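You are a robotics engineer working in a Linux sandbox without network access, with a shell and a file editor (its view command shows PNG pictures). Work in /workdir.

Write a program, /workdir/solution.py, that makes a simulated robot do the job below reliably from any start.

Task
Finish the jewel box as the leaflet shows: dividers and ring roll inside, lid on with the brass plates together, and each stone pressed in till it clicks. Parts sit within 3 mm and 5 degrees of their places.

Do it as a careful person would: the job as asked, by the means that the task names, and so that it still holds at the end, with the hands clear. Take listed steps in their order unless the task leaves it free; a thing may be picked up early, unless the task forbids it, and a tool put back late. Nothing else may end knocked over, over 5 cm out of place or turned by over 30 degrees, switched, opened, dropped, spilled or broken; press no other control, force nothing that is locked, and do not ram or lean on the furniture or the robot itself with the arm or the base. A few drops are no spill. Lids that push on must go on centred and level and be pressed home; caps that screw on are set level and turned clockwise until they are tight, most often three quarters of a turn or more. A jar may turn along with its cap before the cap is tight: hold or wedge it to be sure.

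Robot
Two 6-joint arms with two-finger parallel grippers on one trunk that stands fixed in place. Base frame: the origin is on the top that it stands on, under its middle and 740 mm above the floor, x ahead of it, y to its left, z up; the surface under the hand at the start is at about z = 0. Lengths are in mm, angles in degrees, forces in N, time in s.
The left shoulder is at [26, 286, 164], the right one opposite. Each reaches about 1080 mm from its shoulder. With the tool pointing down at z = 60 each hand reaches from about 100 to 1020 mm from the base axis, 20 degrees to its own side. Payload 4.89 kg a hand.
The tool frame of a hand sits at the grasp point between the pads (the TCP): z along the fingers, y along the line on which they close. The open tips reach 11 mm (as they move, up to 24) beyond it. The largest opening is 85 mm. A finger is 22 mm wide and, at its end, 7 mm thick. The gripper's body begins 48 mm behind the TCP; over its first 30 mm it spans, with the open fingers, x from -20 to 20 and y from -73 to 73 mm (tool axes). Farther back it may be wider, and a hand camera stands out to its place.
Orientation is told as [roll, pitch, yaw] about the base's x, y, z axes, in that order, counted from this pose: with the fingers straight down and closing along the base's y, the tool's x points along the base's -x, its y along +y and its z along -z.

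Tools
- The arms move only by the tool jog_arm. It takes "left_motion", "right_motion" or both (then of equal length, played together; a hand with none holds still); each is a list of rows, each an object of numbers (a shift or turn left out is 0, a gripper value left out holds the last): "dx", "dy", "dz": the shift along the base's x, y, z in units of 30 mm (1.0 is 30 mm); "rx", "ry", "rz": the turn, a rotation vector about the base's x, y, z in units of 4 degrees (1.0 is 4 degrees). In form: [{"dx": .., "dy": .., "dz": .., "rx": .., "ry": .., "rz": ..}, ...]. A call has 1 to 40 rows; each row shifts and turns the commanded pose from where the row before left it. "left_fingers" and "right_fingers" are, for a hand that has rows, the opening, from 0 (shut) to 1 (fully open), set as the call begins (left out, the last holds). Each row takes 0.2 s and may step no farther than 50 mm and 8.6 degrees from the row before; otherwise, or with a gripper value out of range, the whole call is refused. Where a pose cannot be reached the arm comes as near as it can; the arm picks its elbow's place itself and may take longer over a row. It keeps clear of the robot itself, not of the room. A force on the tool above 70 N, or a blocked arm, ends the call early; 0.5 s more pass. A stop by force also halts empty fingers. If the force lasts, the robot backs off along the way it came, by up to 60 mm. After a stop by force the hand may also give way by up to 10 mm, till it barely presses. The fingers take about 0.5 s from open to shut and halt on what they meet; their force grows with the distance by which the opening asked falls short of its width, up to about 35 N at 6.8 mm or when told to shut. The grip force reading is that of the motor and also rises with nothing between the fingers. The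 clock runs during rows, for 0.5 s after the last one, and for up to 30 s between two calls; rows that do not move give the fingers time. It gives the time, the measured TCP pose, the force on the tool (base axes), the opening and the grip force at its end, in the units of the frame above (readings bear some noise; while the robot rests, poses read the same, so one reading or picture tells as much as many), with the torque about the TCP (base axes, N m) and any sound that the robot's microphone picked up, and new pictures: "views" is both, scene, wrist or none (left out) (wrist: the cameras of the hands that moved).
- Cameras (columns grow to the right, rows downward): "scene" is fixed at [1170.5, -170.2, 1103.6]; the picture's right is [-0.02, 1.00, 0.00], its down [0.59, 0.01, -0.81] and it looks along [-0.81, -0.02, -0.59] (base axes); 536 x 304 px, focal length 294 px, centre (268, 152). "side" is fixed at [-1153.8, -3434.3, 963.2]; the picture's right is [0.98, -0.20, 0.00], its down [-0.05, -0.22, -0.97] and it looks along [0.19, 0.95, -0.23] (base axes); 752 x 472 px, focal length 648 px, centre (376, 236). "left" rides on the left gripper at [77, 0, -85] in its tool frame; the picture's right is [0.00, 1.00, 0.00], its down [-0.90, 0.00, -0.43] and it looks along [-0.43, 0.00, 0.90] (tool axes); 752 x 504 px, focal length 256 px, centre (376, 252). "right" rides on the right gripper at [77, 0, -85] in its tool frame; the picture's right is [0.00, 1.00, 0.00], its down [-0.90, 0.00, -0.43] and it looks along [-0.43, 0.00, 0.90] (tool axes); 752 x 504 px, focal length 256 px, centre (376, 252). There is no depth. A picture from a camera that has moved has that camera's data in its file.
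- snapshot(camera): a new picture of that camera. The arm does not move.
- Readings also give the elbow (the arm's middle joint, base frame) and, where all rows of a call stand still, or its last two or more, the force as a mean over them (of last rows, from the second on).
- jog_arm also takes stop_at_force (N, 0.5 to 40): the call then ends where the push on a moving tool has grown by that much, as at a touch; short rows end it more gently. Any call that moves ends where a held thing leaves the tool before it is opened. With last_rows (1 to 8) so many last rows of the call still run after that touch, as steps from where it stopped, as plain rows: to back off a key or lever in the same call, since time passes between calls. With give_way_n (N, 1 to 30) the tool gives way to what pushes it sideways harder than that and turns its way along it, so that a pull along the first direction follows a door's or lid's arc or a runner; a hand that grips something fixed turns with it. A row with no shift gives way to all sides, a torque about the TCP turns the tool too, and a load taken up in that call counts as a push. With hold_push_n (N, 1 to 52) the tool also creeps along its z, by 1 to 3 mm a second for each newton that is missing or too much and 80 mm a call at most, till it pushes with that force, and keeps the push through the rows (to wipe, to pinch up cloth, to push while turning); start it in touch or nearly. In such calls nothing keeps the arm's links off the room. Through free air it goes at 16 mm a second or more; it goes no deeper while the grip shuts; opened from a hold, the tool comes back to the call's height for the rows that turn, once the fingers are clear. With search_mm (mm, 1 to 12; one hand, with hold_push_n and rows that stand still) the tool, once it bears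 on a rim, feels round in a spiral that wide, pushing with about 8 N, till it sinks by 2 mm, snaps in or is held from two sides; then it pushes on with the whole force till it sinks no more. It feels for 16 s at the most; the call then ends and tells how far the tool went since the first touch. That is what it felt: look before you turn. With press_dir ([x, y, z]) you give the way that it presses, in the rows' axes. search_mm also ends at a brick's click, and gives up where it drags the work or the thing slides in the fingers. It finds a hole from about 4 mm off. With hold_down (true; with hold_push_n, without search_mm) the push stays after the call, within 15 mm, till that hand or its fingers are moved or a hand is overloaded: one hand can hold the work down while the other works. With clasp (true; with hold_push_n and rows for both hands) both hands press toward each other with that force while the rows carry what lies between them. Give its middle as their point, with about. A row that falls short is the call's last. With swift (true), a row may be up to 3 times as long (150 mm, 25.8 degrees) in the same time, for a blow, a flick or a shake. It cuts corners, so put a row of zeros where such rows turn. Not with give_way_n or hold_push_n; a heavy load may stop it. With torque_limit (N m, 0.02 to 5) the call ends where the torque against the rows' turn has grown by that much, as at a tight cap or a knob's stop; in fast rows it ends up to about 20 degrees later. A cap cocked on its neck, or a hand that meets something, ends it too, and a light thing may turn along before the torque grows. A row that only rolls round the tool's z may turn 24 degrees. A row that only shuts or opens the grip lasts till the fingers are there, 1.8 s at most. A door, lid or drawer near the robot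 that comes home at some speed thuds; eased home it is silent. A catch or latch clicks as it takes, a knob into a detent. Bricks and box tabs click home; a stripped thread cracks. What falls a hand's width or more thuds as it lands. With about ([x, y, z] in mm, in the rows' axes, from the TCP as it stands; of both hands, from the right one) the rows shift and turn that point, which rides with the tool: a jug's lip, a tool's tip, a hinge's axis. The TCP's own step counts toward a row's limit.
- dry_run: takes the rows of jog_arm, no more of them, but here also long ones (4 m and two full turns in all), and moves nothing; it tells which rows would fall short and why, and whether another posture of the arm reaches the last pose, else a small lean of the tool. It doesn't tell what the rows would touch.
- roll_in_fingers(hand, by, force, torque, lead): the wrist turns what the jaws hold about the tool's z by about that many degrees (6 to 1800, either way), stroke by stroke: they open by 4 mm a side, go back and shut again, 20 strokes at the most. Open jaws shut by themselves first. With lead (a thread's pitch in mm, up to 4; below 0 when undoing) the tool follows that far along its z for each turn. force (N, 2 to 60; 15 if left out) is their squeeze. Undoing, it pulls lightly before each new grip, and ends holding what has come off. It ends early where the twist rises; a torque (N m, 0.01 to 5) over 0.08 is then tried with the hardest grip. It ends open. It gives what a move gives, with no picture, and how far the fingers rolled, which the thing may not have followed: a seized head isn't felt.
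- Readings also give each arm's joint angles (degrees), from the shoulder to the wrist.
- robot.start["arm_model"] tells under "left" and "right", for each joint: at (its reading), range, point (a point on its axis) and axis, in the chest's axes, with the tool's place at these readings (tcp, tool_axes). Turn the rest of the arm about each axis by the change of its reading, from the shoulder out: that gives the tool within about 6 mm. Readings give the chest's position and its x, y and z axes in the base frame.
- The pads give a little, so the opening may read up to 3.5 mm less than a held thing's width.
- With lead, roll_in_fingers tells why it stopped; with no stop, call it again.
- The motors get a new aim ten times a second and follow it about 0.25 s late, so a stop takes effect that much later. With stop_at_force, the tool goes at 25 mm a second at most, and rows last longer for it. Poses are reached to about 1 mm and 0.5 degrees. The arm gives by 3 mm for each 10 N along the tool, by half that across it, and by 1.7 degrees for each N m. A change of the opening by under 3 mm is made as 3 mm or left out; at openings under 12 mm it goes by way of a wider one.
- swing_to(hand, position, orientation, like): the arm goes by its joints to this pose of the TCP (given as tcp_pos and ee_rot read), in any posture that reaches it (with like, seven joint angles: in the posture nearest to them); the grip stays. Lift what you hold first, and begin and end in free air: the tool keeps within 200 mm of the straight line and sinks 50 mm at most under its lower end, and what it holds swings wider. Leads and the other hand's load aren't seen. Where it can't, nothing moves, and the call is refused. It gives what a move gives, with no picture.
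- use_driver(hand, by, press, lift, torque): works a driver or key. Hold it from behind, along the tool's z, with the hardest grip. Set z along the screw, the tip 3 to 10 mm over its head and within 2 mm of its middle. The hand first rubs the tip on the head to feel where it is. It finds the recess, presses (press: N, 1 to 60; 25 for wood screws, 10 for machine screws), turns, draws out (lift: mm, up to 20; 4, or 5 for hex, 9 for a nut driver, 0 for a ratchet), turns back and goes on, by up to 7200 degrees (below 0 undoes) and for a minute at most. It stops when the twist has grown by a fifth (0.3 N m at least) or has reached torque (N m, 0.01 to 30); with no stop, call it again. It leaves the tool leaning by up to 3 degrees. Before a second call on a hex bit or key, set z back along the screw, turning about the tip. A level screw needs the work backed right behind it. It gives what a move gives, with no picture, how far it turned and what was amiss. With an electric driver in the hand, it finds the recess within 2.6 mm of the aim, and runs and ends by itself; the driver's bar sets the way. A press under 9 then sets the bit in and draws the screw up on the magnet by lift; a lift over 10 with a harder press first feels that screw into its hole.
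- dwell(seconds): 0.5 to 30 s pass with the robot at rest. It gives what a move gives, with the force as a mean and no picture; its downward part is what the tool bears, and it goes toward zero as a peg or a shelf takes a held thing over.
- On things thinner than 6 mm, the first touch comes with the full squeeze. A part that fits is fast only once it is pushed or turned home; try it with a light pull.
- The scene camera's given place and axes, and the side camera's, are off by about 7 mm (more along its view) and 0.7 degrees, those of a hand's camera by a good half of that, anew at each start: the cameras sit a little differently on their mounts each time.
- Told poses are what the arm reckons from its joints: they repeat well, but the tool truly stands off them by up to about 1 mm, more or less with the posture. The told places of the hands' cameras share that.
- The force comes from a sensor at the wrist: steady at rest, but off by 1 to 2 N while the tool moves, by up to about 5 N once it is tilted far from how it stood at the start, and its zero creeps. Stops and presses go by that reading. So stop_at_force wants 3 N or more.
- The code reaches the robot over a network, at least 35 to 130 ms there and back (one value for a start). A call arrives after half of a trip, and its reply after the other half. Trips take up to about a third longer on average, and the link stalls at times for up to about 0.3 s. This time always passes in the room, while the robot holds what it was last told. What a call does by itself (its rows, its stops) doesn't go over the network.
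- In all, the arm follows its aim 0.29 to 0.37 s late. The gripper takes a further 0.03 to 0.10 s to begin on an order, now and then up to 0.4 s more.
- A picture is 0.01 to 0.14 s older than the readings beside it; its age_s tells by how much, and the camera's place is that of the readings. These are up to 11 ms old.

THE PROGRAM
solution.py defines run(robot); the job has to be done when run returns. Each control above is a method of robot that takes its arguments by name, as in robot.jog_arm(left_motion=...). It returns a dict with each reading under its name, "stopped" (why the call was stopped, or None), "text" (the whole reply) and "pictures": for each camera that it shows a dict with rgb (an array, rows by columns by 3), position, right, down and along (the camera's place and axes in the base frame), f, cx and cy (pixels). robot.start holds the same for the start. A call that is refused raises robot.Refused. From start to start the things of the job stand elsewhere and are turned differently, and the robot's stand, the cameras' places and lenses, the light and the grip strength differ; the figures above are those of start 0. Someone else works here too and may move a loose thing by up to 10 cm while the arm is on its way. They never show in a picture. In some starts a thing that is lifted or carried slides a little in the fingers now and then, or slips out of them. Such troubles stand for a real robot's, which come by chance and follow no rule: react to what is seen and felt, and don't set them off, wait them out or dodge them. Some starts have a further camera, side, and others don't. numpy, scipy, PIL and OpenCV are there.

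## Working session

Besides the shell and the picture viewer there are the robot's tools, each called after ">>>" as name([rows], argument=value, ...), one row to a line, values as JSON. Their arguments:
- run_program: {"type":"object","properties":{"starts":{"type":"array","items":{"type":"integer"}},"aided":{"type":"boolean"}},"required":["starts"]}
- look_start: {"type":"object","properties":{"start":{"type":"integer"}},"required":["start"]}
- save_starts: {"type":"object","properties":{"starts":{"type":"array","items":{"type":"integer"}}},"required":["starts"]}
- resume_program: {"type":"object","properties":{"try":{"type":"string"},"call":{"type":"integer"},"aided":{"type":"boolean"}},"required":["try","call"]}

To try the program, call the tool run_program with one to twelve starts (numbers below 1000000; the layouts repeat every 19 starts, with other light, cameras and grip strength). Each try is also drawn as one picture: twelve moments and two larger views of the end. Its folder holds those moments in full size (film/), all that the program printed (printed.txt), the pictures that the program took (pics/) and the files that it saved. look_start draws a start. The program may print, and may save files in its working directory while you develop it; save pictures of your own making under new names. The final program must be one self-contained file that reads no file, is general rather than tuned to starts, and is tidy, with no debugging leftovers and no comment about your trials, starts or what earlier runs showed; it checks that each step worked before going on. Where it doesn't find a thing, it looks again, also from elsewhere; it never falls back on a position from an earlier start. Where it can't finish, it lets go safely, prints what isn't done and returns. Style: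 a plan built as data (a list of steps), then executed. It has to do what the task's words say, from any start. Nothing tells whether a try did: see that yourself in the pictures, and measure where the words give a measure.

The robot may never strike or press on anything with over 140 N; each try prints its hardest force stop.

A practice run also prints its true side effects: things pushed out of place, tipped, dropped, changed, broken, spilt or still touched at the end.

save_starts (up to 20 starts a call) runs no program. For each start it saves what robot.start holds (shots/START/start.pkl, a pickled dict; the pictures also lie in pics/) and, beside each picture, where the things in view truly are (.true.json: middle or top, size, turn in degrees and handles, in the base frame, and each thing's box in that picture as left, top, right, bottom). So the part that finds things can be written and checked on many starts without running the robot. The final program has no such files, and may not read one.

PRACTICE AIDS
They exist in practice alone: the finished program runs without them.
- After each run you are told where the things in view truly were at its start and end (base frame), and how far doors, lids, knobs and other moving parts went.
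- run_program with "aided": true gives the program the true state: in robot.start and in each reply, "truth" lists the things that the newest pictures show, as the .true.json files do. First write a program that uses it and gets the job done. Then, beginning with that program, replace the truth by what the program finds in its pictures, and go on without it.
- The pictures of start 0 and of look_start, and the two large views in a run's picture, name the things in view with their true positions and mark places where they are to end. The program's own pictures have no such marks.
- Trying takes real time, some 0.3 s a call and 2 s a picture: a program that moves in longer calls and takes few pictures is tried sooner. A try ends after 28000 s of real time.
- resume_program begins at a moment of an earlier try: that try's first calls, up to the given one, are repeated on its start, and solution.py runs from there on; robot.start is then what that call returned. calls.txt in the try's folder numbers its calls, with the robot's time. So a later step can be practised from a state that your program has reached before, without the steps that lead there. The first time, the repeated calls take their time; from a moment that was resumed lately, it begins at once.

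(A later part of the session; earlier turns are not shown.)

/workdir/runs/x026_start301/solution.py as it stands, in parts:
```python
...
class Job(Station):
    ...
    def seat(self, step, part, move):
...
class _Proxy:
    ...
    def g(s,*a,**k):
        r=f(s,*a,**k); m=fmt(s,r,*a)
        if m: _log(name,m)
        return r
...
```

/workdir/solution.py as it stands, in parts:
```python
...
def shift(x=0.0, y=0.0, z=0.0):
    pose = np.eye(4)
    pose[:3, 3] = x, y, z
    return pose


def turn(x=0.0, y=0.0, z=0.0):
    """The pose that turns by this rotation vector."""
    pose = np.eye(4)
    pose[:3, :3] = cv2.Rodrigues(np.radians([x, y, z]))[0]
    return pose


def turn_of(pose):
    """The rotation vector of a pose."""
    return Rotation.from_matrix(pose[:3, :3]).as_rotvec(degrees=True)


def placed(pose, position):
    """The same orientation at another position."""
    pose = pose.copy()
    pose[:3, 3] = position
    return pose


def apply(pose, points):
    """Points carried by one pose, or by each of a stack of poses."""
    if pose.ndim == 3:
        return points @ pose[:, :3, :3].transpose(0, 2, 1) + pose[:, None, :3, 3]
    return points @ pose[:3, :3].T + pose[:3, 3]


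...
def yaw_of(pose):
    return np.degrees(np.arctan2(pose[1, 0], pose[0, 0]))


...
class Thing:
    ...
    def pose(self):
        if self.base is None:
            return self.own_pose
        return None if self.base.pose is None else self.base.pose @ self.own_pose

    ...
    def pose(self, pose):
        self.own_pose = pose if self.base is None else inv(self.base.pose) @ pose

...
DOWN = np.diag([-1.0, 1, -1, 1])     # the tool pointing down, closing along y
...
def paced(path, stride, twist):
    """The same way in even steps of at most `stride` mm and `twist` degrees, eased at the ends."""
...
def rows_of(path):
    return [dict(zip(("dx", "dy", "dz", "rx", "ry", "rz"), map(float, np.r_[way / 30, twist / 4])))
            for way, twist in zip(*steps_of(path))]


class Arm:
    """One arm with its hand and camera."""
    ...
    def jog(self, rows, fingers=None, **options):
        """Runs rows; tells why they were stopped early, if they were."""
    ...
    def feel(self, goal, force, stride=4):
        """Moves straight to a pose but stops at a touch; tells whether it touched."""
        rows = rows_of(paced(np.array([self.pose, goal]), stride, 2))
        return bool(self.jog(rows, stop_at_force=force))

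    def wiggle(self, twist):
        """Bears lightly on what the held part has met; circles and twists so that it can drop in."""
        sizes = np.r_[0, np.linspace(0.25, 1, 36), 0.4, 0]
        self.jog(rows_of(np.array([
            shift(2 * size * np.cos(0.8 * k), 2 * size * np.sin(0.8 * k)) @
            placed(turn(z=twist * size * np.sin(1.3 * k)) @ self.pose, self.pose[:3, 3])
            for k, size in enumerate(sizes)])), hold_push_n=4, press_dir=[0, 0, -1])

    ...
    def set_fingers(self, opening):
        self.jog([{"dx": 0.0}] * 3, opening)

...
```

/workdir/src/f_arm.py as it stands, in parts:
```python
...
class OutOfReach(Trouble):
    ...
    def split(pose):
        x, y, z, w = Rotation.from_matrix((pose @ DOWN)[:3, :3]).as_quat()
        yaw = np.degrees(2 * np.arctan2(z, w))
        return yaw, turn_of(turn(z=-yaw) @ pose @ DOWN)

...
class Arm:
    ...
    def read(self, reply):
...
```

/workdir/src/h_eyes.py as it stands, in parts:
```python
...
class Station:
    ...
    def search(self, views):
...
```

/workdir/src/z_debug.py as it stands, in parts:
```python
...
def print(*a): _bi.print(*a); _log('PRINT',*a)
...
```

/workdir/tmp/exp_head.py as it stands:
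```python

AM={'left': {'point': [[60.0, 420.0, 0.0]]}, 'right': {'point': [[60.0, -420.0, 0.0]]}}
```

```bash
cd /workdir; cat > tmp/exp_sum.py <<'EOF'
import sys,re,numpy as np,collections
R=collections.defaultdict(list)
for f in sys.argv[1:]:
    for l in open(f):
        m=re.match(r'(\w) \[(.*?)\] (.*)box \[(.*?)\] roll \[(.*?)\]',l)
        if not m: print(l.strip()); continue
        v=lambda s:np.array(s.split(),float); R[m[1]].append((m[3].strip(),np.hypot(*v(m[4])[:2]),np.hypot(*v(m[5]))))
for k,L in R.items():
    print(k,len(L),'caught',sum(len(s.split())>2 for s,_,_ in L),'hard',sum('HARD' in s for s,_,_ in L),'box mean %.2f'%np.mean([b for _,b,_ in L]),'roll mean %.2f'%np.nanmean([r for _,_,r in L]),'nan',sum(np.isnan(r) for _,_,r in L))
    print('   ',' | '.join(f"{s} r{r:.1f}" for s,b,r in L if r>1.9 or len(s.split())>3 or 'HARD' in s))
EOF
python tmp/exp_sum.py runs/037_start316/exp.txt
```

```text
C 30 caught 6 hard 0 box mean 0.55 roll mean 0.53 nan 0
    3 W3 W2 W-2 P-2 r3.1 | 2 W-2 P-3 r2.5
A 30 caught 3 hard 0 box mean 0.22 roll mean 0.37 nan 0
    
D 30 caught 3 hard 0 box mean 0.47 roll mean 0.31 nan 0
    2 w-0 P-0 r3.0
F 30 caught 7 hard 0 box mean 0.24 roll mean 0.24 nan 0
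    
```

```bash
cd /workdir; grep "^F" runs/037_start316/exp.txt | grep "R\|W"; for r in 020_start100 020_start104 028_start314 029_start318 029_start323; do echo $r; grep -B9 -m1 "sits lid" runs/$r/log.txt | grep "jog\|has_slid lid\|refit box" | cut -c1-150; done
```

```text
F [ 1.7 -0.5  0.1] 6 W-0 P-0  box [2. 1. 0.] roll [ 0.2 -1. ]
F [ 0.2  0.2 -0.1] 2 R1 P1  box [0. 0. 0.] roll [0. 0.]
F [-0.2  0.9  0.5] 3 R-0 P-1  box [0. 1. 0.] roll [0. 0.]
F [-2.   0.5 -0. ] 4 R1 P0  box [0. 1. 0.] roll [-0.2  1. ]
F [0.7 0.7 0.1] 4 R0 P0  box [0. 0. 0.] roll [-1.  -0.2]
F [0.4 0.5 0. ] 4 R-0 P-0  box [0. 0. 0.] roll [0. 0.]
F [ 0.   0.8 -0.5] 4 R0 P0  box [0. 1. 0.] roll [-0.2  1. ]
020_start100
[121 p26 t188]    jog {'stop_at_force': 8} [421.7, -251.2, 50.7] F [-0.5, 0.8, 0.8] w 38.0   
[126 p27 t196] has_slid lid 0.47  d 0.5 0.3 w20.0 held: [180.3, 107.0, 91.0] y-2.1 T0.1
[126 p27 t196] refit box 0.73 [166.8, 167.2, 21.0] y-2.6 T0.0
[133 p27 t206]    jog {'stop_at_force': 5} [167.2, 167.2, 91.3] F [-1.1, 0.2, -1.2] w 20.0 stopped in row 8 (left hand): TOUCH  
[134 p27 t214]    jog {'hold_push_n': 4, 'press_dir': [0, 0, -1]} [166.5, 167.1, 85.8] F [-2.4, 0.2, 4.3] w 20.0   
[135 p27 t216]    jog {'stop_at_force': 5} [166.5, 167.2, 85.9] F [-0.5, 0.6, -1.6] w 20.0 stopped in row 3 (left hand): TOUCH  
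[136 p27 t217]    jog {'stop_at_force': 18} [166.6, 167.2, 85.9] F [-0.5, 0.5, -1.7] w 20.0 stopped in row 6 (left hand): TOUCH  
020_start104
[118 p24 t176]    jog {'stop_at_force': 8} [428.5, -251.1, 50.1] F [0.3, -0.3, -0.3] w 38.0   
[127 p25 t189] has_slid lid 0.41  d 0.1 0.7 w20.1 held: [374.4, 15.7, 90.0] y171.9 T0.1
[127 p25 t189] refit box 0.69 [366.9, 76.5, 21.0] y171.2 T0.1
[134 p25 t199]    jog {'stop_at_force': 5} [367.3, 75.6, 91.6] F [-0.2, -0.4, -2.0] w 20.1 stopped in row 8 (left hand): TOUCH  
[135 p25 t207]    jog {'hold_push_n': 4, 'press_dir': [0, 0, -1]} [366.1, 76.0, 85.9] F [0.0, -0.5, -0.1] w 20.1   
[136 p25 t209]    jog {'stop_at_force': 5} [366.2, 76.1, 86.0] F [1.1, -0.6, -2.5] w 20.1 stopped in row 3 (left hand): TOUCH  
[137 p25 t212]    jog {'stop_at_force': 18} [366.5, 74.9, 76.9] F [0.1, -0.7, -2.3] w 19.8 stopped in row 14 (left hand): TOUCH  
028_start314
[224 p45 t311]    jog {'stop_at_force': 8} [342.4, 30.2, 50.9] F [-0.4, -0.1, 1.1] w 38.3   
[230 p46 t321] has_slid lid  w20.0 held: [163.3, 147.1, 90.6] y21.2 T0.1 ERR [0.3, -0.9, 0.6] y-1.8 trueT0
[230 p46 t321] refit box 0.79 [170.7, 85.4, 21.0] y21.0 T0.0 ERR [0.7, -0.6, 0.0] y-0.0 trueT0
[237 p46 t331]    jog {'stop_at_force': 5} [170.9, 84.8, 91.9] F [-0.3, -0.1, -1.1] w 20.0 stopped in row 8 (right hand): TOUCH  
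[238 p46 t339]    jog {'hold_push_n': 4, 'press_dir': [0, 0, -1]} [170.1, 85.3, 85.7] F [-2.6, -0.7, 3.6] w 20.0   
[239 p46 t340]    jog {'stop_at_force': 5} [170.0, 85.2, 85.7] F [0.0, -0.4, -1.2] w 20.0 stopped in row 4 (right hand): TOUCH  
[240 p46 t343]    jog {'stop_at_force': 18} [170.4, 85.8, 85.2] F [-0.7, 0.9, -1.7] w 20.0 stopped in row 8 (right hand): TOUCH  
029_start318
[253 p51 t360]    jog {'stop_at_force': 8} [460.4, -315.0, 51.1] F [0.0, -0.3, 0.3] w 37.9   
[258 p52 t367] has_slid lid  w19.9 held: [416.5, 75.6, 91.1] y75.7 T0.2 ERR [0.5, -0.4, 1.1] y-0.3 trueT1
[258 p52 t367] refit box 0.73 [355.6, 75.7, 21.0] y75.5 T0.0 ERR [0.6, -0.3, -0.0] y-0.5 trueT0
[265 p52 t378]    jog {'stop_at_force': 5} [355.3, 75.8, 91.6] F [0.0, -0.2, -2.0] w 19.9 stopped in row 8 (left hand): TOUCH  
[266 p52 t386]    jog {'hold_push_n': 4, 'press_dir': [0, 0, -1]} [354.7, 77.4, 86.4] F [-0.7, -0.4, -1.8] w 19.9 stopped in row 38 (left hand): the f
[267 p52 t388]    jog {'stop_at_force': 5} [355.3, 77.4, 82.7] F [0.4, -0.5, -2.4] w 19.9 stopped in row 5 (left hand): TOUCH  
[268 p52 t390]    jog {'stop_at_force': 18} [355.4, 77.3, 82.6] F [1.0, 0.0, -2.2] w 19.9 stopped in row 7 (left hand): TOUCH  
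029_start323
[290 p53 t430]    jog {'stop_at_force': 8} [432.3, -109.1, 51.1] F [-1.4, -0.9, 0.3] w 38.1   
[295 p54 t437] has_slid lid  w20.0 held: [399.4, 36.0, 90.6] y-159.6 T0.3 ERR [-0.6, 0.0, 0.6] y0.4 trueT1
[295 p54 t437] refit box 0.76 [364.5, 86.7, 21.0] y-159.8 T0.1 ERR [-0.5, -0.3, 0.0] y0.2 trueT0
[302 p54 t447]    jog {'stop_at_force': 5} [364.6, 85.9, 91.0] F [-0.5, -0.1, -2.2] w 20.0 stopped in row 8 (left hand): TOUCH  
[303 p54 t455]    jog {'hold_push_n': 4, 'press_dir': [0, 0, -1]} [363.6, 86.1, 86.5] F [-3.2, 2.0, 1.0] w 20.0   
[304 p54 t456]    jog {'stop_at_force': 5} [363.7, 86.3, 86.5] F [-0.9, 0.1, -2.3] w 20.0 stopped in row 3 (left hand): TOUCH  
[305 p54 t458]    jog {'stop_at_force': 18} [363.7, 86.3, 86.5] F [-1.0, 0.0, -2.4] w 20.0 stopped in row 7 (left hand): TOUCH  
```

```bash
cd /workdir; awk '{print}' runs/037_start316/exp.txt | sed -n '1,14p;60,70p'; cd tmp; cat > t_x.py <<'EOF'
import glob,re,os
# tool height at the lid's seat less the height at which it was gripped (35 = no slide)
for d in sorted(glob.glob('/workdir/runs/02[0-9]_start*')):
    if not os.path.exists(d+'/log.txt'): continue
    log=open(d+'/log.txt').read().split('\n'); i=[k for k,l in enumerate(log) if 'sits lid' in l]
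    if not i: continue
    j=max(k for k,l in enumerate(log[:i[0]]) if "'stop_at_force': 8" in l)
    z=[float(re.search(r'\} \[\S+ \S+ (\S+)\]',l)[1]) for l in log[j:i[0]] if '   jog' in l]
    print(os.path.basename(d)[1:].replace('start',''),*[f'{a-z[0]-35:.0f}' for a in z[1:]],end=' | ')
EOF
python t_x.py
```

```text
C [-0.1 -0.7 -0.2] 3 W3 W2 W-2 P-2  box [0. 1. 8.] roll [2.9 1.2]
A [-0.6 -0.7  0. ] 0 P0  box [0. 0. 0.] roll [1.  0.2]
D [-1.8 -0.5  0. ] 4 ww0 P0  box [-1.  0.  0.] roll [-0.2  1. ]
F [ 1.7 -0.5  0.1] 6 W-0 P-0  box [2. 1. 0.] roll [ 0.2 -1. ]
C [ 0.3 -1.3 -0. ] 0 P-0  box [ 0. -1.  0.] roll [0. 0.]
A [-0.2 -0.1 -0. ] 0 P0  box [0. 0. 0.] roll [0. 0.]
D [ 0.  -0.3 -0. ] 0 P0  box [0. 0. 0.] roll [0. 0.]
F [ 0.9  0.4 -0. ] 1 P0  box [0. 0. 0.] roll [0. 0.]
C [ 0.3 -0.1  0.5] 0 P0  box [ 0. -1.  0.] roll [ 0.2 -1. ]
A [0.5 0.5 0.1] 3 W-0 P-0  box [0. 1. 0.] roll [-0.2  1. ]
D [0.7 0.4 0.5] 4 ww-0 P-0  box [1. 0. 0.] roll [-0.2  1. ]
F [ 0.2  0.2 -0.1] 2 R1 P1  box [0. 0. 0.] roll [0. 0.]
C [-1.3  0.  -0.5] 4 W0 P0  box [-1.  1.  0.] roll [0. 0.]
A [-1.2  0.3  0.1] 0 P0  box [-1.  0.  0.] roll [ 0.2 -1. ]
F [ 0.6 -0.3  0.5] -0 P-0  box [0. 0. 0.] roll [0. 0.]
C [ 0.6  0.9 -0. ] -0 P-0  box [0. 0. 0.] roll [0. 0.]
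A [-0.8  0.4  0.4] -0 P-0  box [0. 0. 0.] roll [0. 0.]
D [-0.1 -0.4  0. ] 0 P-0  box [0. 0. 0.] roll [0. 0.]
F [ 1.1 -0.7  0. ] 0 P0  box [0. 0. 0.] roll [0. 0.]
C [-0.4 -0.2  0. ] 0 P0  box [0. 0. 0.] roll [0. 0.]
A [-1.3 -0.2  0. ] 0 P0  box [0. 0. 0.] roll [0. 0.]
D [0.9 1.  0.5] 0 P-0  box [0. 0. 0.] roll [0. 0.]
F [ 0.7 -0.4  0.1] 1 P0  box [0. 0. 0.] roll [0. 0.]
C [-1.6  0.4 -0. ] 1 P0  box [1. 0. 0.] roll [ 0.9 -0.5]
A [0.9 0.  0. ] 0 P0  box [0. 0. 0.] roll [-0.5 -0.9]
20_100 6 0 0 0 | 20_101 2 2 | 20_102 1 -10 | 20_103 1 1 | 20_104 6 1 1 -8 | 20_105 1 0 | 20_109 1 1 | 21_0 -0 -0 | 21_3 1 1 | 22_7 -42 -42 | 24_0 -42 -42 | 24_16 -41 -42 | 26_300 1 1 | 26_302 2 1 | 26_303 1 -3 | 26_304 4 -9 | 26_305 2 2 | 26_306 1 0 | 26_307 0 0 | 26_308 0 0 | 26_309 0 -0 | 27_310 1 -2 | 27_311 1 -0 | 27_312 1 1 | 27_313 0 0 | 27_320 1 1 | 28_314 6 -0 -0 -1 | 28_315 5 1 | 28_321 -41 -41 | 29_316 -2 -2 | 29_317 -41 -41 | 29_318 5 0 -3 -4 | 29_322 0 -0 | 29_323 5 0 0 0 | 29_324 1 -2 | 
```

```bash
cd /workdir/tmp; cat > exp_lid.py <<'EOF'
def run(robot):
    robot.start=dict(robot.start,arm_model=AM); arm=Arm(robot,'right'); g=np.random.default_rng(SEED); log=open('exp.txt','w')
    def truth():
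        t={x['name']:x for x in robot.snapshot(camera='right').get('truth',[])}
        b,r,l=(t.get(k) for k in('jewel box','ring roll','jewel box lid'))
        return np.r_[b['centre'][:2],b['yaw']],(np.r_[r['centre'][:2],r['yaw']] if r else np.full(3,np.nan))
    Z=85.7; seat=placed(turn(z=24)@DOWN,[193.9,265.2,Z]); before=truth()
    def down(z): return placed(arm.pose,[*arm.pose[:2,3],Z+z])
    def h(): return arm.pose[2,3]-Z
    hard=[0]; jog=arm.jog
    def spy(*a,**k):
        s=jog(*a,**k); hard[0]+=bool(s and '70 N' in s); return s
    arm.jog=spy
    def circle(top,n=36): 
        return [shift(2*s*np.cos(.8*i),2*s*np.sin(.8*i))@placed(turn(z=s*np.sin(1.3*i))@top,top[:3,3]) for i,s in enumerate(np.linspace(.25,1,n))]
    for k in range(N):
        var=VARS[k%len(VARS)]; a=g.uniform(0,7); d=np.r_[g.uniform(1.4,2.0)*np.array([np.cos(a),np.sin(a)]),g.normal()*.3]*(k>0); hard[0]=0
        goal=placed(turn(z=d[2])@seat,seat[:3,3]+[d[0],d[1],14]); arm.jog(rows_of(paced(np.array([arm.pose,goal]),15,4))+[{'dx':0.}]); d=np.r_[(arm.pose-seat)[:2,3],turn_of(arm.pose@inv(seat))[2]]; seq=''
        for wig in (0,1,1,1,1):
            if wig:
                if var=='R' and 'R' not in seq:
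                    arm.set_fingers(26); arm.jog(rows_of(np.array([arm.pose,down(0)]))); arm.set_fingers(0); seq+='R'
                elif var=='S' and 'S' not in seq:
                    arm.jog([{'dx':0.}]*3,hold_push_n=8,search_mm=3,press_dir=[0,0,-1]); seq+='S'
                elif var=='W': arm.wiggle(1); seq+='W'
                else:
                    last=arm.pose; ring=circle(last)
                    for i in range(0,36,4):
                        arm.jog(rows_of(np.array([last]+ring[i:i+4])),hold_push_n=3,press_dir=[0,0,-1]); last=ring[i+3]; seq+='w'
                        if h()<1.5: break
            arm.feel(down(-5),5,1)
            seq+=f'{h():.0f} '
            if h()<1.8: break
        ok=h()<1.8; arm.set_fingers(28); z=down(0); z=placed(turn(z=yaw_of(z@DOWN))@DOWN,z[:3,3])
        t={x['name']:x for x in robot.snapshot(camera='right').get('truth',[])}.get('jewel box lid')
        if t and (t['tilt']>0 or t['centre'][2]>58): seq+=f"TILT{t['tilt']}z{t['centre'][2]:.0f}"; ok=False
        if ok: arm.jog(rows_of(np.array([arm.pose,z]))+[{'dx':0.}])
        arm.set_fingers(0)
        if ok: seat=placed(turn(z=yaw_of(arm.pose@DOWN))@DOWN,[*arm.pose[:2,3],Z])
        else:
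            for _ in range(3):
                arm.feel(down(-5),5,1); arm.wiggle(1); arm.feel(down(-5),5,1)
                if h()<1.8: break
            arm.set_fingers(28); arm.jog(rows_of(np.array([arm.pose,down(0)]))+[{'dx':0.}]); arm.set_fingers(0); seat=placed(turn(z=yaw_of(arm.pose@DOWN))@DOWN,[*arm.pose[:2,3],Z]); seq+='FAIL'
        arm.jog(rows_of(paced(np.array([arm.pose,down(9)]),1.5,2))+rows_of(paced(np.array([down(9),down(30),shift(45,20,35)@seat]),20,4))); now=truth()
        arm.jog(rows_of(paced(np.array([arm.pose,shift(z=30)@seat]),25,4)))
        def rel(s): return apply(turn(z=-s[0][2]),np.r_[s[1][:2]-s[0][:2],0])[:2]
        print(var,d.round(1),seq,'HARD'*hard[0],'box',now[0]-before[0],'roll',(rel(now)-rel(before)).round(1),file=log,flush=True); before=now
EOF
cat ../src/[a-f]_*.py exp_head.py exp_lid.py > ../solution.py; echo "N=80; VARS='WDSR'; SEED=4" >> ../solution.py
```

```text
(no output)
```

>>> resume_program(try="runs/029_start316", call=231, aided=true)

```text
start 316: the program ran to its end; ended at 2084 s after 905 calls; force stops 0; side effects: none; picture: runs/038_start316/film.png
truly, at the start (base frame, mm): jewel box middle [193.0, 265.0, 21.0], turned 158.0 degrees; short divider middle [395.0, 210.0, 17.0], turned -93.0 degrees; long divider middle [447.0, 208.0, 17.0], turned -93.0 degrees; ring roll middle [173.0, 92.0, 12.0], turned 121.0 degrees; jewel box lid middle [430.0, -320.0, 23.0], turned 109.0 degrees; oval stone middle [417.0, -51.0, 8.0], turned -32.0 degrees; oval stone middle [318.0, 54.0, 8.0], turned -133.0 degrees; round stone middle [215.0, -241.0, 14.0], turned -63.0 degrees; round stone middle [230.0, -21.0, 8.0], turned 46.0 degrees; square stone middle [344.0, 105.0, 7.0], turned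 58.0 degrees; square stone middle [274.0, -9.0, 7.0], turned -142.0 degrees; leaflet middle [617.0, 30.0, 133.0], turned -90.0 degrees; divider rack middle [421.0, 209.0, 6.0], turned -93.0 degrees
truly, at the end (base frame, mm): jewel box middle [193.0, 239.0, 21.0], turned -156.0 degrees; jewel box lid middle [192.0, 238.0, 58.0], turned -156.0 degrees; oval stone middle [417.0, -51.0, 8.0], turned -32.0 degrees; oval stone middle [318.0, 54.0, 8.0], turned -133.0 degrees; round stone middle [230.0, -21.0, 8.0], turned 46.0 degrees; square stone middle [344.0, 105.0, 7.0], turned 58.0 degrees; square stone middle [274.0, -9.0, 7.0], turned -142.0 degrees; divider rack middle [421.0, 209.0, 6.0], turned -93.0 degrees; stone board middle [202.0, -160.0, 3.0], turned -97.0 degrees
```

```bash
cd /workdir; cat > tmp/exp_sum.py <<'EOF'
import sys,re,numpy as np,collections
R=collections.defaultdict(list)
for f in sys.argv[1:]:
    for l in open(f):
        m=re.match(r'(\w) \[(.*?)\] (.*)box \[(.*?)\] roll \[(.*?)\]',l)
        if not m: print(l.strip()); continue
        v=lambda s:np.array(s.split(),float); R[m[1]].append((m[3].strip(),np.hypot(*v(m[4])[:2]),np.hypot(*v(m[5])),v(m[4])[2]))
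for k,L in R.items():
    C=[x for x in L if len(x[0].split())>1]
    print(k,len(L),'caught',len(C),'| direct roll max %.1f'%max([x[2] for x in L if x not in C],default=0))
    print('   ',' | '.join(f"{s} b{b:.0f}/{y:.0f} r{r:.0f}" for s,b,r,y in C))
EOF
python tmp/exp_sum.py runs/038_start316/exp.txt
```

```text
W 20 caught 15 | direct roll max 1.0
    4 W-0 b2/0 r0 | 4 W-0 b2/0 r1 | 6 W-0 b3/0 r0 | 4 W-0 b2/0 r1 | 4 W-1 b3/0 r1 | 6 W0 b1/1 r1 | 2 W-6 b1/-317 r2 | 5 W-0 b2/0 r1 | 4 W0 b2/0 r1 | 6 W0 b2/0 r1 | 3 W1 TILT4z62FAIL b1/0 r0 | 5 W0 b2/0 r0 | 5 W0 b1/0 r0 | 6 W0 b2/0 r1 | 4 W-0 b2/0 r0
D 20 caught 14 | direct roll max 1.0
    4 wwww-0 b2/0 r1 | 5 www0 b2/0 r1 | 5 wwww-0 b1/0 r1 | 4 www1 b1/0 r1 | 3 wwwwwww0 b1/0 r1 | 5 wwwww-0 b2/-1 r1 | 4 wwww-0 b2/0 r1 | 6 wwwwww0 b3/0 r1 | 2 wwww0 b1/0 r1 | 5 wwwwww-0 b4/-1 r1 | 5 wwww1 b1/0 r0 | 5 wwww1 b1/0 r0 | 5 wwwwwwww0 b4/0 r1 | 3 www-0 b2/0 r1
S 20 caught 14 | direct roll max 1.0
    4 S-4 b1/4 r0 | 5 S-4 b2/0 r1 | 5 S-3 b2/1 r2 | 5 S-4 b3/0 r0 | 4 S-4 b1/0 r0 | 6 S0 b2/0 r0 | 5 S-4 b3/-6 r1 | 3 S-4 b3/1 r0 | 4 S-4 b2/1 r1 | 4 S-4 b1/1 r1 | 2 S-4 b1/-1 r1 | 4 S-3 b1/1 r1 | 3 S-4 b1/0 r1 | 2 S-5 b4/-1 rnan
R 20 caught 8 | direct roll max 1.4
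    2 R-0 b1/0 r1 | 3 R-0 TILT3z62FAIL b1/1 r1 | 5 R0 b1/0 r1 | 7 R1 TILT4z62FAIL b0/0 r1 | 5 R0 b2/0 r1 | 2 R0 b1/0 r0 | 5 R0 b1/1 r1 | 5 R-0 b1/0 r1
```

```bash
cd /workdir; ls; ls src tmp | head -100; cat build.sh; wc -l src/*.py
```

```text
build.sh
pics
runs
shots
solution.py
src
start0
tmp
src:
a_geometry.py
b_things.py
c_views.py
d_fit.py
e_scene.py
f_arm.py
g_grips.py
h_eyes.py
i_job.py
z_debug.py

tmp:
_sol.py
a.png
b.png
cal4.npy
cal_survey.pkl
chk.py
col.pkl
dev.py
e1.py
e10.py
e11.py
e12.py
e13.py
e14.py
e15.py
e16.py
e17.py
e18.py
e19.py
e2.py
e20.py
e21.py
e22.py
e23.py
e24.py
e25.py
e26.py
e27.py
e28.py
e29.py
e3.py
e30.py
e31.py
e32.py
e33.py
e4.py
e5.py
e6.py
e7.py
e8.py
e9.py
ed.py
exp_head.py
exp_lid.py
exp_reach.py
exp_sum.py
explore_head.py
fit0.py
gate0.pkl
gate1.pkl
insp.pkl
lab.py
lab2.py
lg.sh
lib.py
lidpose.npy
meas.py
meas2.py
meas3.py
mk_insp.py
mk_replay.py
mk_var.py
mont.py
o0.txt
o1.png
o1.txt
o2.txt
oval.png
pine.pkl
resume.py
round.png
s0.txt
s1.txt
scenes0.png
scenes1.png
slot0.pkl
slot1.pkl
sol_020.py
square.png
src_bak_e20
src_bak_e26
st_oval.pkl
st_round.pkl
st_square.pkl
sum.sh
t_a.py
t_aim.py
#!/bin/sh
# build.sh [final]
cd /workdir/src
if [ "$1" = final ]; then cat [a-y]_*.py > ../solution.py; else cat [a-z]_*.py > ../solution.py; fi
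python -m py_compile ../solution.py && wc -l ../solution.py; rm -rf ../__pycache__
   218 src/a_geometry.py
   109 src/b_things.py
   190 src/c_views.py
   221 src/d_fit.py
   264 src/e_scene.py
   249 src/f_arm.py
   180 src/g_grips.py
   276 src/h_eyes.py
   355 src/i_job.py
   110 src/z_debug.py
  2172 total
```

```bash
cd /workdir; cat src/f_arm.py
```

```text
# ---------------------------------------------------------------- the arms

DOWN = np.diag([-1.0, 1, -1, 1])     # the tool pointing down, closing along y
HIGH = 340                           # a TCP height that clears everything on the table
CLEAR = 58                           # the height that hand and load keep to on their way
OPEN_TABLE = np.array([420, 0])      # well away from the mast and from both arms' feet
Posture = namedtuple("Posture", "fine radius spin joints")


class Trouble(Exception):
    """Something did not go as planned: look again and retry."""


class OutOfReach(Trouble):
    """This arm cannot get there: the other one may."""


@lru_cache(None)
def outline_points(shape):
    return np.vstack([shape.edges[::2, 0], shape.skin[0], shape.points])


def between(start, goal, share, extra_turn=0):
    """Tool poses at these shares of the straight way: yaw and lean change evenly."""
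    def split(pose):
        x, y, z, w = Rotation.from_matrix((pose @ DOWN)[:3, :3]).as_quat()
        yaw = np.degrees(2 * np.arctan2(z, w))
        return yaw, turn_of(turn(z=-yaw) @ pose @ DOWN)

    (yaw, lean), (last_yaw, last_lean) = split(start), split(goal)
    swing = wrapped(last_yaw - yaw) + extra_turn
    return np.array([shift(*(start[:3, 3] + s * (goal - start)[:3, 3])) @ turn(z=yaw + s * swing) @
                     turn(*(lean + s * (last_lean - lean))) @ DOWN for s in share])


def steps_of(path):
    """The shifts and rotation vectors from each pose of a path to the next."""
    turns = path[1:, :3, :3] @ path[:-1, :3, :3].transpose(0, 2, 1)
    return np.diff(path[:, :3, 3], axis=0), Rotation.from_matrix(turns).as_rotvec(degrees=True)


def paced(path, stride, twist):
    """The same way in even steps of at most `stride` mm and `twist` degrees, eased at the ends."""
    shifts, turns = steps_of(path)
    clock = np.r_[0, np.cumsum(np.maximum(norm(shifts, axis=1) / stride,
                                          norm(turns, axis=1) / twist) + 1e-9)]
    sizes = np.r_[0.4, np.ones(int(np.ceil(max(clock[-1] - 0.8, 0)))), 0.4]
    poses = [path[0]]
    for moment in np.cumsum(sizes) / sizes.sum() * clock[-1]:
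        k = min(np.searchsorted(clock, moment), len(clock) - 1) - 1
        share = (moment - clock[k]) / (clock[k + 1] - clock[k])
        poses.append(placed(turn(*(share * turns[k])) @ path[k], path[k, :3, 3] + share * shifts[k]))
    return np.array(poses)


def rows_of(path):
    return [dict(zip(("dx", "dy", "dz", "rx", "ry", "rz"), map(float, np.r_[way / 30, twist / 4])))
            for way, twist in zip(*steps_of(path))]


class Arm:
    """One arm with its hand and camera."""

    def __init__(self, robot, side):
        self.robot, self.side, self.sign = robot, side, 1 if side == "left" else -1
        self.base = np.array(robot.start["arm_model"][side]["point"][0])
        self.lens, self.calibrated, self.parked = np.zeros(6), False, False
        self.load = self.hold = None      # the thing in the fingers and its pose in the tool frame
        self.clicked = False              # whether the last sound was of a stone going home
        self.dead_ends = []               # tool poses that the arm has failed to get to
        self.read(robot.start)

    def read(self, reply):
        self.pose = shift(*reply[self.side + "_tcp_pos"])
        self.pose[:3, :3] = Rotation.from_euler("xyz", reply[self.side + "_ee_rot"], True).as_matrix()
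        self.pose = self.pose @ DOWN
        self.opening = float(np.clip(reply[self.side + "_width"], 0, 85))
        heard = str(reply.get("heard"))
        if "snap" in heard or "pop" in heard:
            self.clicked = heard.rfind("snap") > heard.rfind("pop")
        if self.load:
            self.load.pose = self.pose @ self.hold

    def posture(self, poses):
        """Whether the arm can take these tool poses, and where its wrist and forearm then are."""
        along, across = poses[:, :3, 2], -poses[:, :3, 0]
        wrist = poses[:, :3, 3] - 242 * along
        x, y, _ = (wrist - self.base).T
        radius = np.minimum(np.hypot(x, y), norm((wrist + 112 * along - self.base)[:, :2], axis=1))
        heading = np.arctan2(y, x) + self.sign * np.arcsin(np.minimum(134 / np.hypot(x, y), 1))
        ahead = np.c_[np.cos(heading), np.sin(heading), 0 * x]
        left = np.cross([0, 0, 1], ahead)
        axis = unit(np.cross(along, left))
        knuckle = wrist - 100 * axis
        out, up = ((knuckle - self.base) * ahead).sum(1), knuckle[:, 2] - 164
        bend = np.arccos(np.clip((out ** 2 + up ** 2 - 425 ** 2 - 392 ** 2) / (2 * 425 * 392), -1, 1))
        rise = np.arctan2(up, out) + np.arctan2(392 * np.sin(bend), 425 + 392 * np.cos(bend))
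        spin = np.degrees(np.arctan2((np.cross(across, axis) * along).sum(1), (axis * across).sum(1)))
        fine = ((radius > 210) & (bend > 0.25) & (bend < 2.8) & (abs(spin) < 172) &
                (abs((along * left).sum(1)) < 0.9))
        elbow = self.base + [0, 0, 164] + 425 * (ahead * np.cos(rise)[:, None] +
                                                 np.outer(np.sin(rise), [0, 0, 1]))
        forearm = knuckle + 127 * self.sign * left
        joints = [wrist + 50 * along, wrist, wrist - 45 * along, knuckle, (knuckle + forearm) / 2]
        joints += [forearm + share * (elbow - forearm) for share in (0, 0.2, 0.4, 0.6)]
        joints += [elbow - aside * self.sign * left for aside in (70, 140, 180)]
        return Posture(fine, radius, spin, np.stack(joints, 1))

    def links_gap(self, posture, terrain):
        return terrain.gap(posture.joints, 45) - 45

    def route(self, goal, terrain, start=None, opening=None, load=None):
        """A clear path to a tool pose, or None.  It passes over what is known and over CLEAR."""
        if any(alike(goal, pose, 15, 10) for pose in self.dead_ends):
            return None
        start = self.pose if start is None else start
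        points = outline_points(hand_shape(round(self.opening if opening is None else opening)))
        if load is not None:
            points = np.vstack([points, load])
        way = (goal - start)[:3, 3] * [1, 1, 0]
        share = np.linspace(0, 1, 14 + int(norm(way) / 14))
        best, margin = (np.inf, None), 22 if load is None else 15
        for extra_turn in (0, 360, -360):
            straight = between(start, goal, share, extra_turn)
            for bulge in (0, 0.2, -0.2, 0.45, -0.45):
                path = straight.copy()
                path[:, :3, 3] += np.outer(bulge * np.sin(np.pi * share), np.cross([0, 0, 1], way))
                posture = self.posture(path)
                if not posture.fine[1:].all() or abs(np.diff(posture.spin)).max() > 90:
                    continue
                swept = apply(path, points)
                gap = np.minimum(terrain.gap(swept, 14), self.links_gap(posture, terrain))
                lack = np.maximum(margin - gap, CLEAR - swept[..., 2].min(1))
                need = path[:, 2, 3] + np.maximum(lack, 0)
                shifts, turns = steps_of(path)
                run = np.r_[0, np.cumsum(norm(shifts[:, :2], axis=1) + 1.5 * norm(turns, axis=1))]
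                path[:, 2, 3] = (need - np.maximum(abs(run[:, None] - run) - 15, 0)).max(1)
                cost = run[-1] + 4 * path[:, 2, 3].mean() + 3 * np.maximum(250 - posture.radius, 0).max()
                if cost < best[0] and need.max() < 480 and self.posture(path).fine[1:].all():
                    best = cost, np.array([start, *path, goal])
                    if not bulge and posture.radius.min() > 250 and need.max() < max(need[0], need[-1]) + 60:
                        break
        return best[1]

    def reaches(self, path):
        """Asks the robot whether it can follow a path that begins at the tool."""
        coarse = np.array(path)[np.unique(np.linspace(0, len(path) - 1, 40).round().astype(int))]
        try:
            reply = self.robot.dry_run(**{self.side + "_motion": rows_of(coarse)})
        except self.robot.Refused:
            return False
        return "fall short" not in reply["text"]

    def jog(self, rows, fingers=None, **options):
        """Runs rows; tells why they were stopped early, if they were."""
        if fingers is not None:
            options[self.side + "_fingers"] = float(np.clip(fingers / 85, 0, 1))
        width = self.opening
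        for first in range(0, len(rows), 40):
            reply = self.robot.jog_arm(**{self.side + "_motion": rows[first:first + 40]}, **options)
            self.read(reply)
            if self.load and fingers is None and (self.opening < 0.5 * width or
                                                  "left the tool" in (reply["stopped"] or "")):
                part, self.load = self.load, None
                part.lose()
                raise Trouble(f"the {part.name} slipped out of the fingers")
            if reply["stopped"]:
                return reply["stopped"]
        return None

    def follow(self, path, stride=None, fingers=None):
        """Moves along a path through free air."""
        stride = stride or (26 if self.load else 45)
        rows = rows_of(paced(np.array(path), stride, 6 if self.load else 8))
        stopped = self.jog(rows + [{"dx": 0.0}], fingers)
        if stopped or not alike(self.pose, path[-1], 5, 3):
            if not stopped or "blocked" in stopped:
                self.dead_ends.append(path[-1])
            self.rise(40)
            raise Trouble("the hand was stopped on its way" if stopped else "the arm fell short")

    def go(self, goal, stride=None, fingers=None):
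        self.follow([self.pose, goal], stride, fingers)

    def aim(self, goal, within=(0.4, 0.4, 2)):
        """Goes to a pose close by, and again while it lands too far off in x, y or z."""
        for _ in range(4):
            if (abs(self.pose - goal)[:3, 3] < within).all() and norm(turn_of(self.pose @ inv(goal))) < 0.3:
                break
            self.go(goal, 15)

    def feel(self, goal, force, stride=4):
        """Moves straight to a pose but stops at a touch; tells whether it touched."""
        rows = rows_of(paced(np.array([self.pose, goal]), stride, 2))
        return bool(self.jog(rows, stop_at_force=force))

    def wiggle(self, twist):
        """Bears lightly on what the held part has met; circles and twists so that it can drop in."""
        sizes = np.r_[0, np.linspace(0.25, 1, 36), 0.4, 0]
        self.jog(rows_of(np.array([
            shift(2 * size * np.cos(0.8 * k), 2 * size * np.sin(0.8 * k)) @
            placed(turn(z=twist * size * np.sin(1.3 * k)) @ self.pose, self.pose[:3, 3])
            for k, size in enumerate(sizes)])), hold_push_n=4, press_dir=[0, 0, -1])

    def press(self, *forces):
        """Presses straight down with each force in turn, till a click is heard."""
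        for force in forces:
            if not self.clicked:
                self.feel(shift(z=-force / 3 - 14) @ self.pose, force, 1.5)

    def draw_back(self, distance):
        """Moves back along the fingers."""
        self.jog(rows_of(paced(np.array([self.pose, self.pose @ shift(z=-distance)]), 20, 8)))

    def rise(self, distance):
        self.jog(rows_of(paced(np.array([self.pose, shift(z=distance) @ self.pose]), 12, 8)))

    def set_fingers(self, opening):
        self.jog([{"dx": 0.0}] * 3, opening)

    def release(self, opening):
        self.load = None
        self.set_fingers(opening)

    def arc(self, top, heading):
        """A path from a high pose round the arm's own base, at whose end the tool points down."""
        x, y, _ = top[:3, 3] - self.base
        first, radius = np.degrees(np.arctan2(y, x)), np.hypot(x, y)
        spin = self.posture(top[None]).spin[0]
        share = np.linspace(0, 1, 30)
        level = between(turn(z=-first) @ top, DOWN, share)
        if abs(spin + wrapped(-yaw_of(level[0] @ DOWN))) > 90:
            level = between(turn(z=-first) @ top, DOWN, share, -360 * np.sign(spin))
        return [shift(*self.base) @ turn(z=first + s * (heading - first)) @
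                placed(pose, [radius + min(2 * s, 1) * (450 - radius), 0, top[2, 3] + s * (HIGH - top[2, 3])])
                for s, pose in zip(share, level)]

    def swing(self, heading):
        """Rises, toward the open table if the robot is in the way, and swings to a heading."""
        here, height = self.pose[:2, 3], max(HIGH, self.pose[2, 3])
        tops = [placed(self.pose, [*(here + share * (OPEN_TABLE - here)), height])
                for share in (0, 0.3, 0.6, 1)]
        paths = [[*between(self.pose, top, np.linspace(0, 1, 9)), *self.arc(top, heading)] for top in tops]
        self.follow(next(filter(self.reaches, paths), paths[0]))

    def look(self):
        return View(self.robot.snapshot(camera=self.side)["pictures"][self.side], self.lens, self.opening)
```

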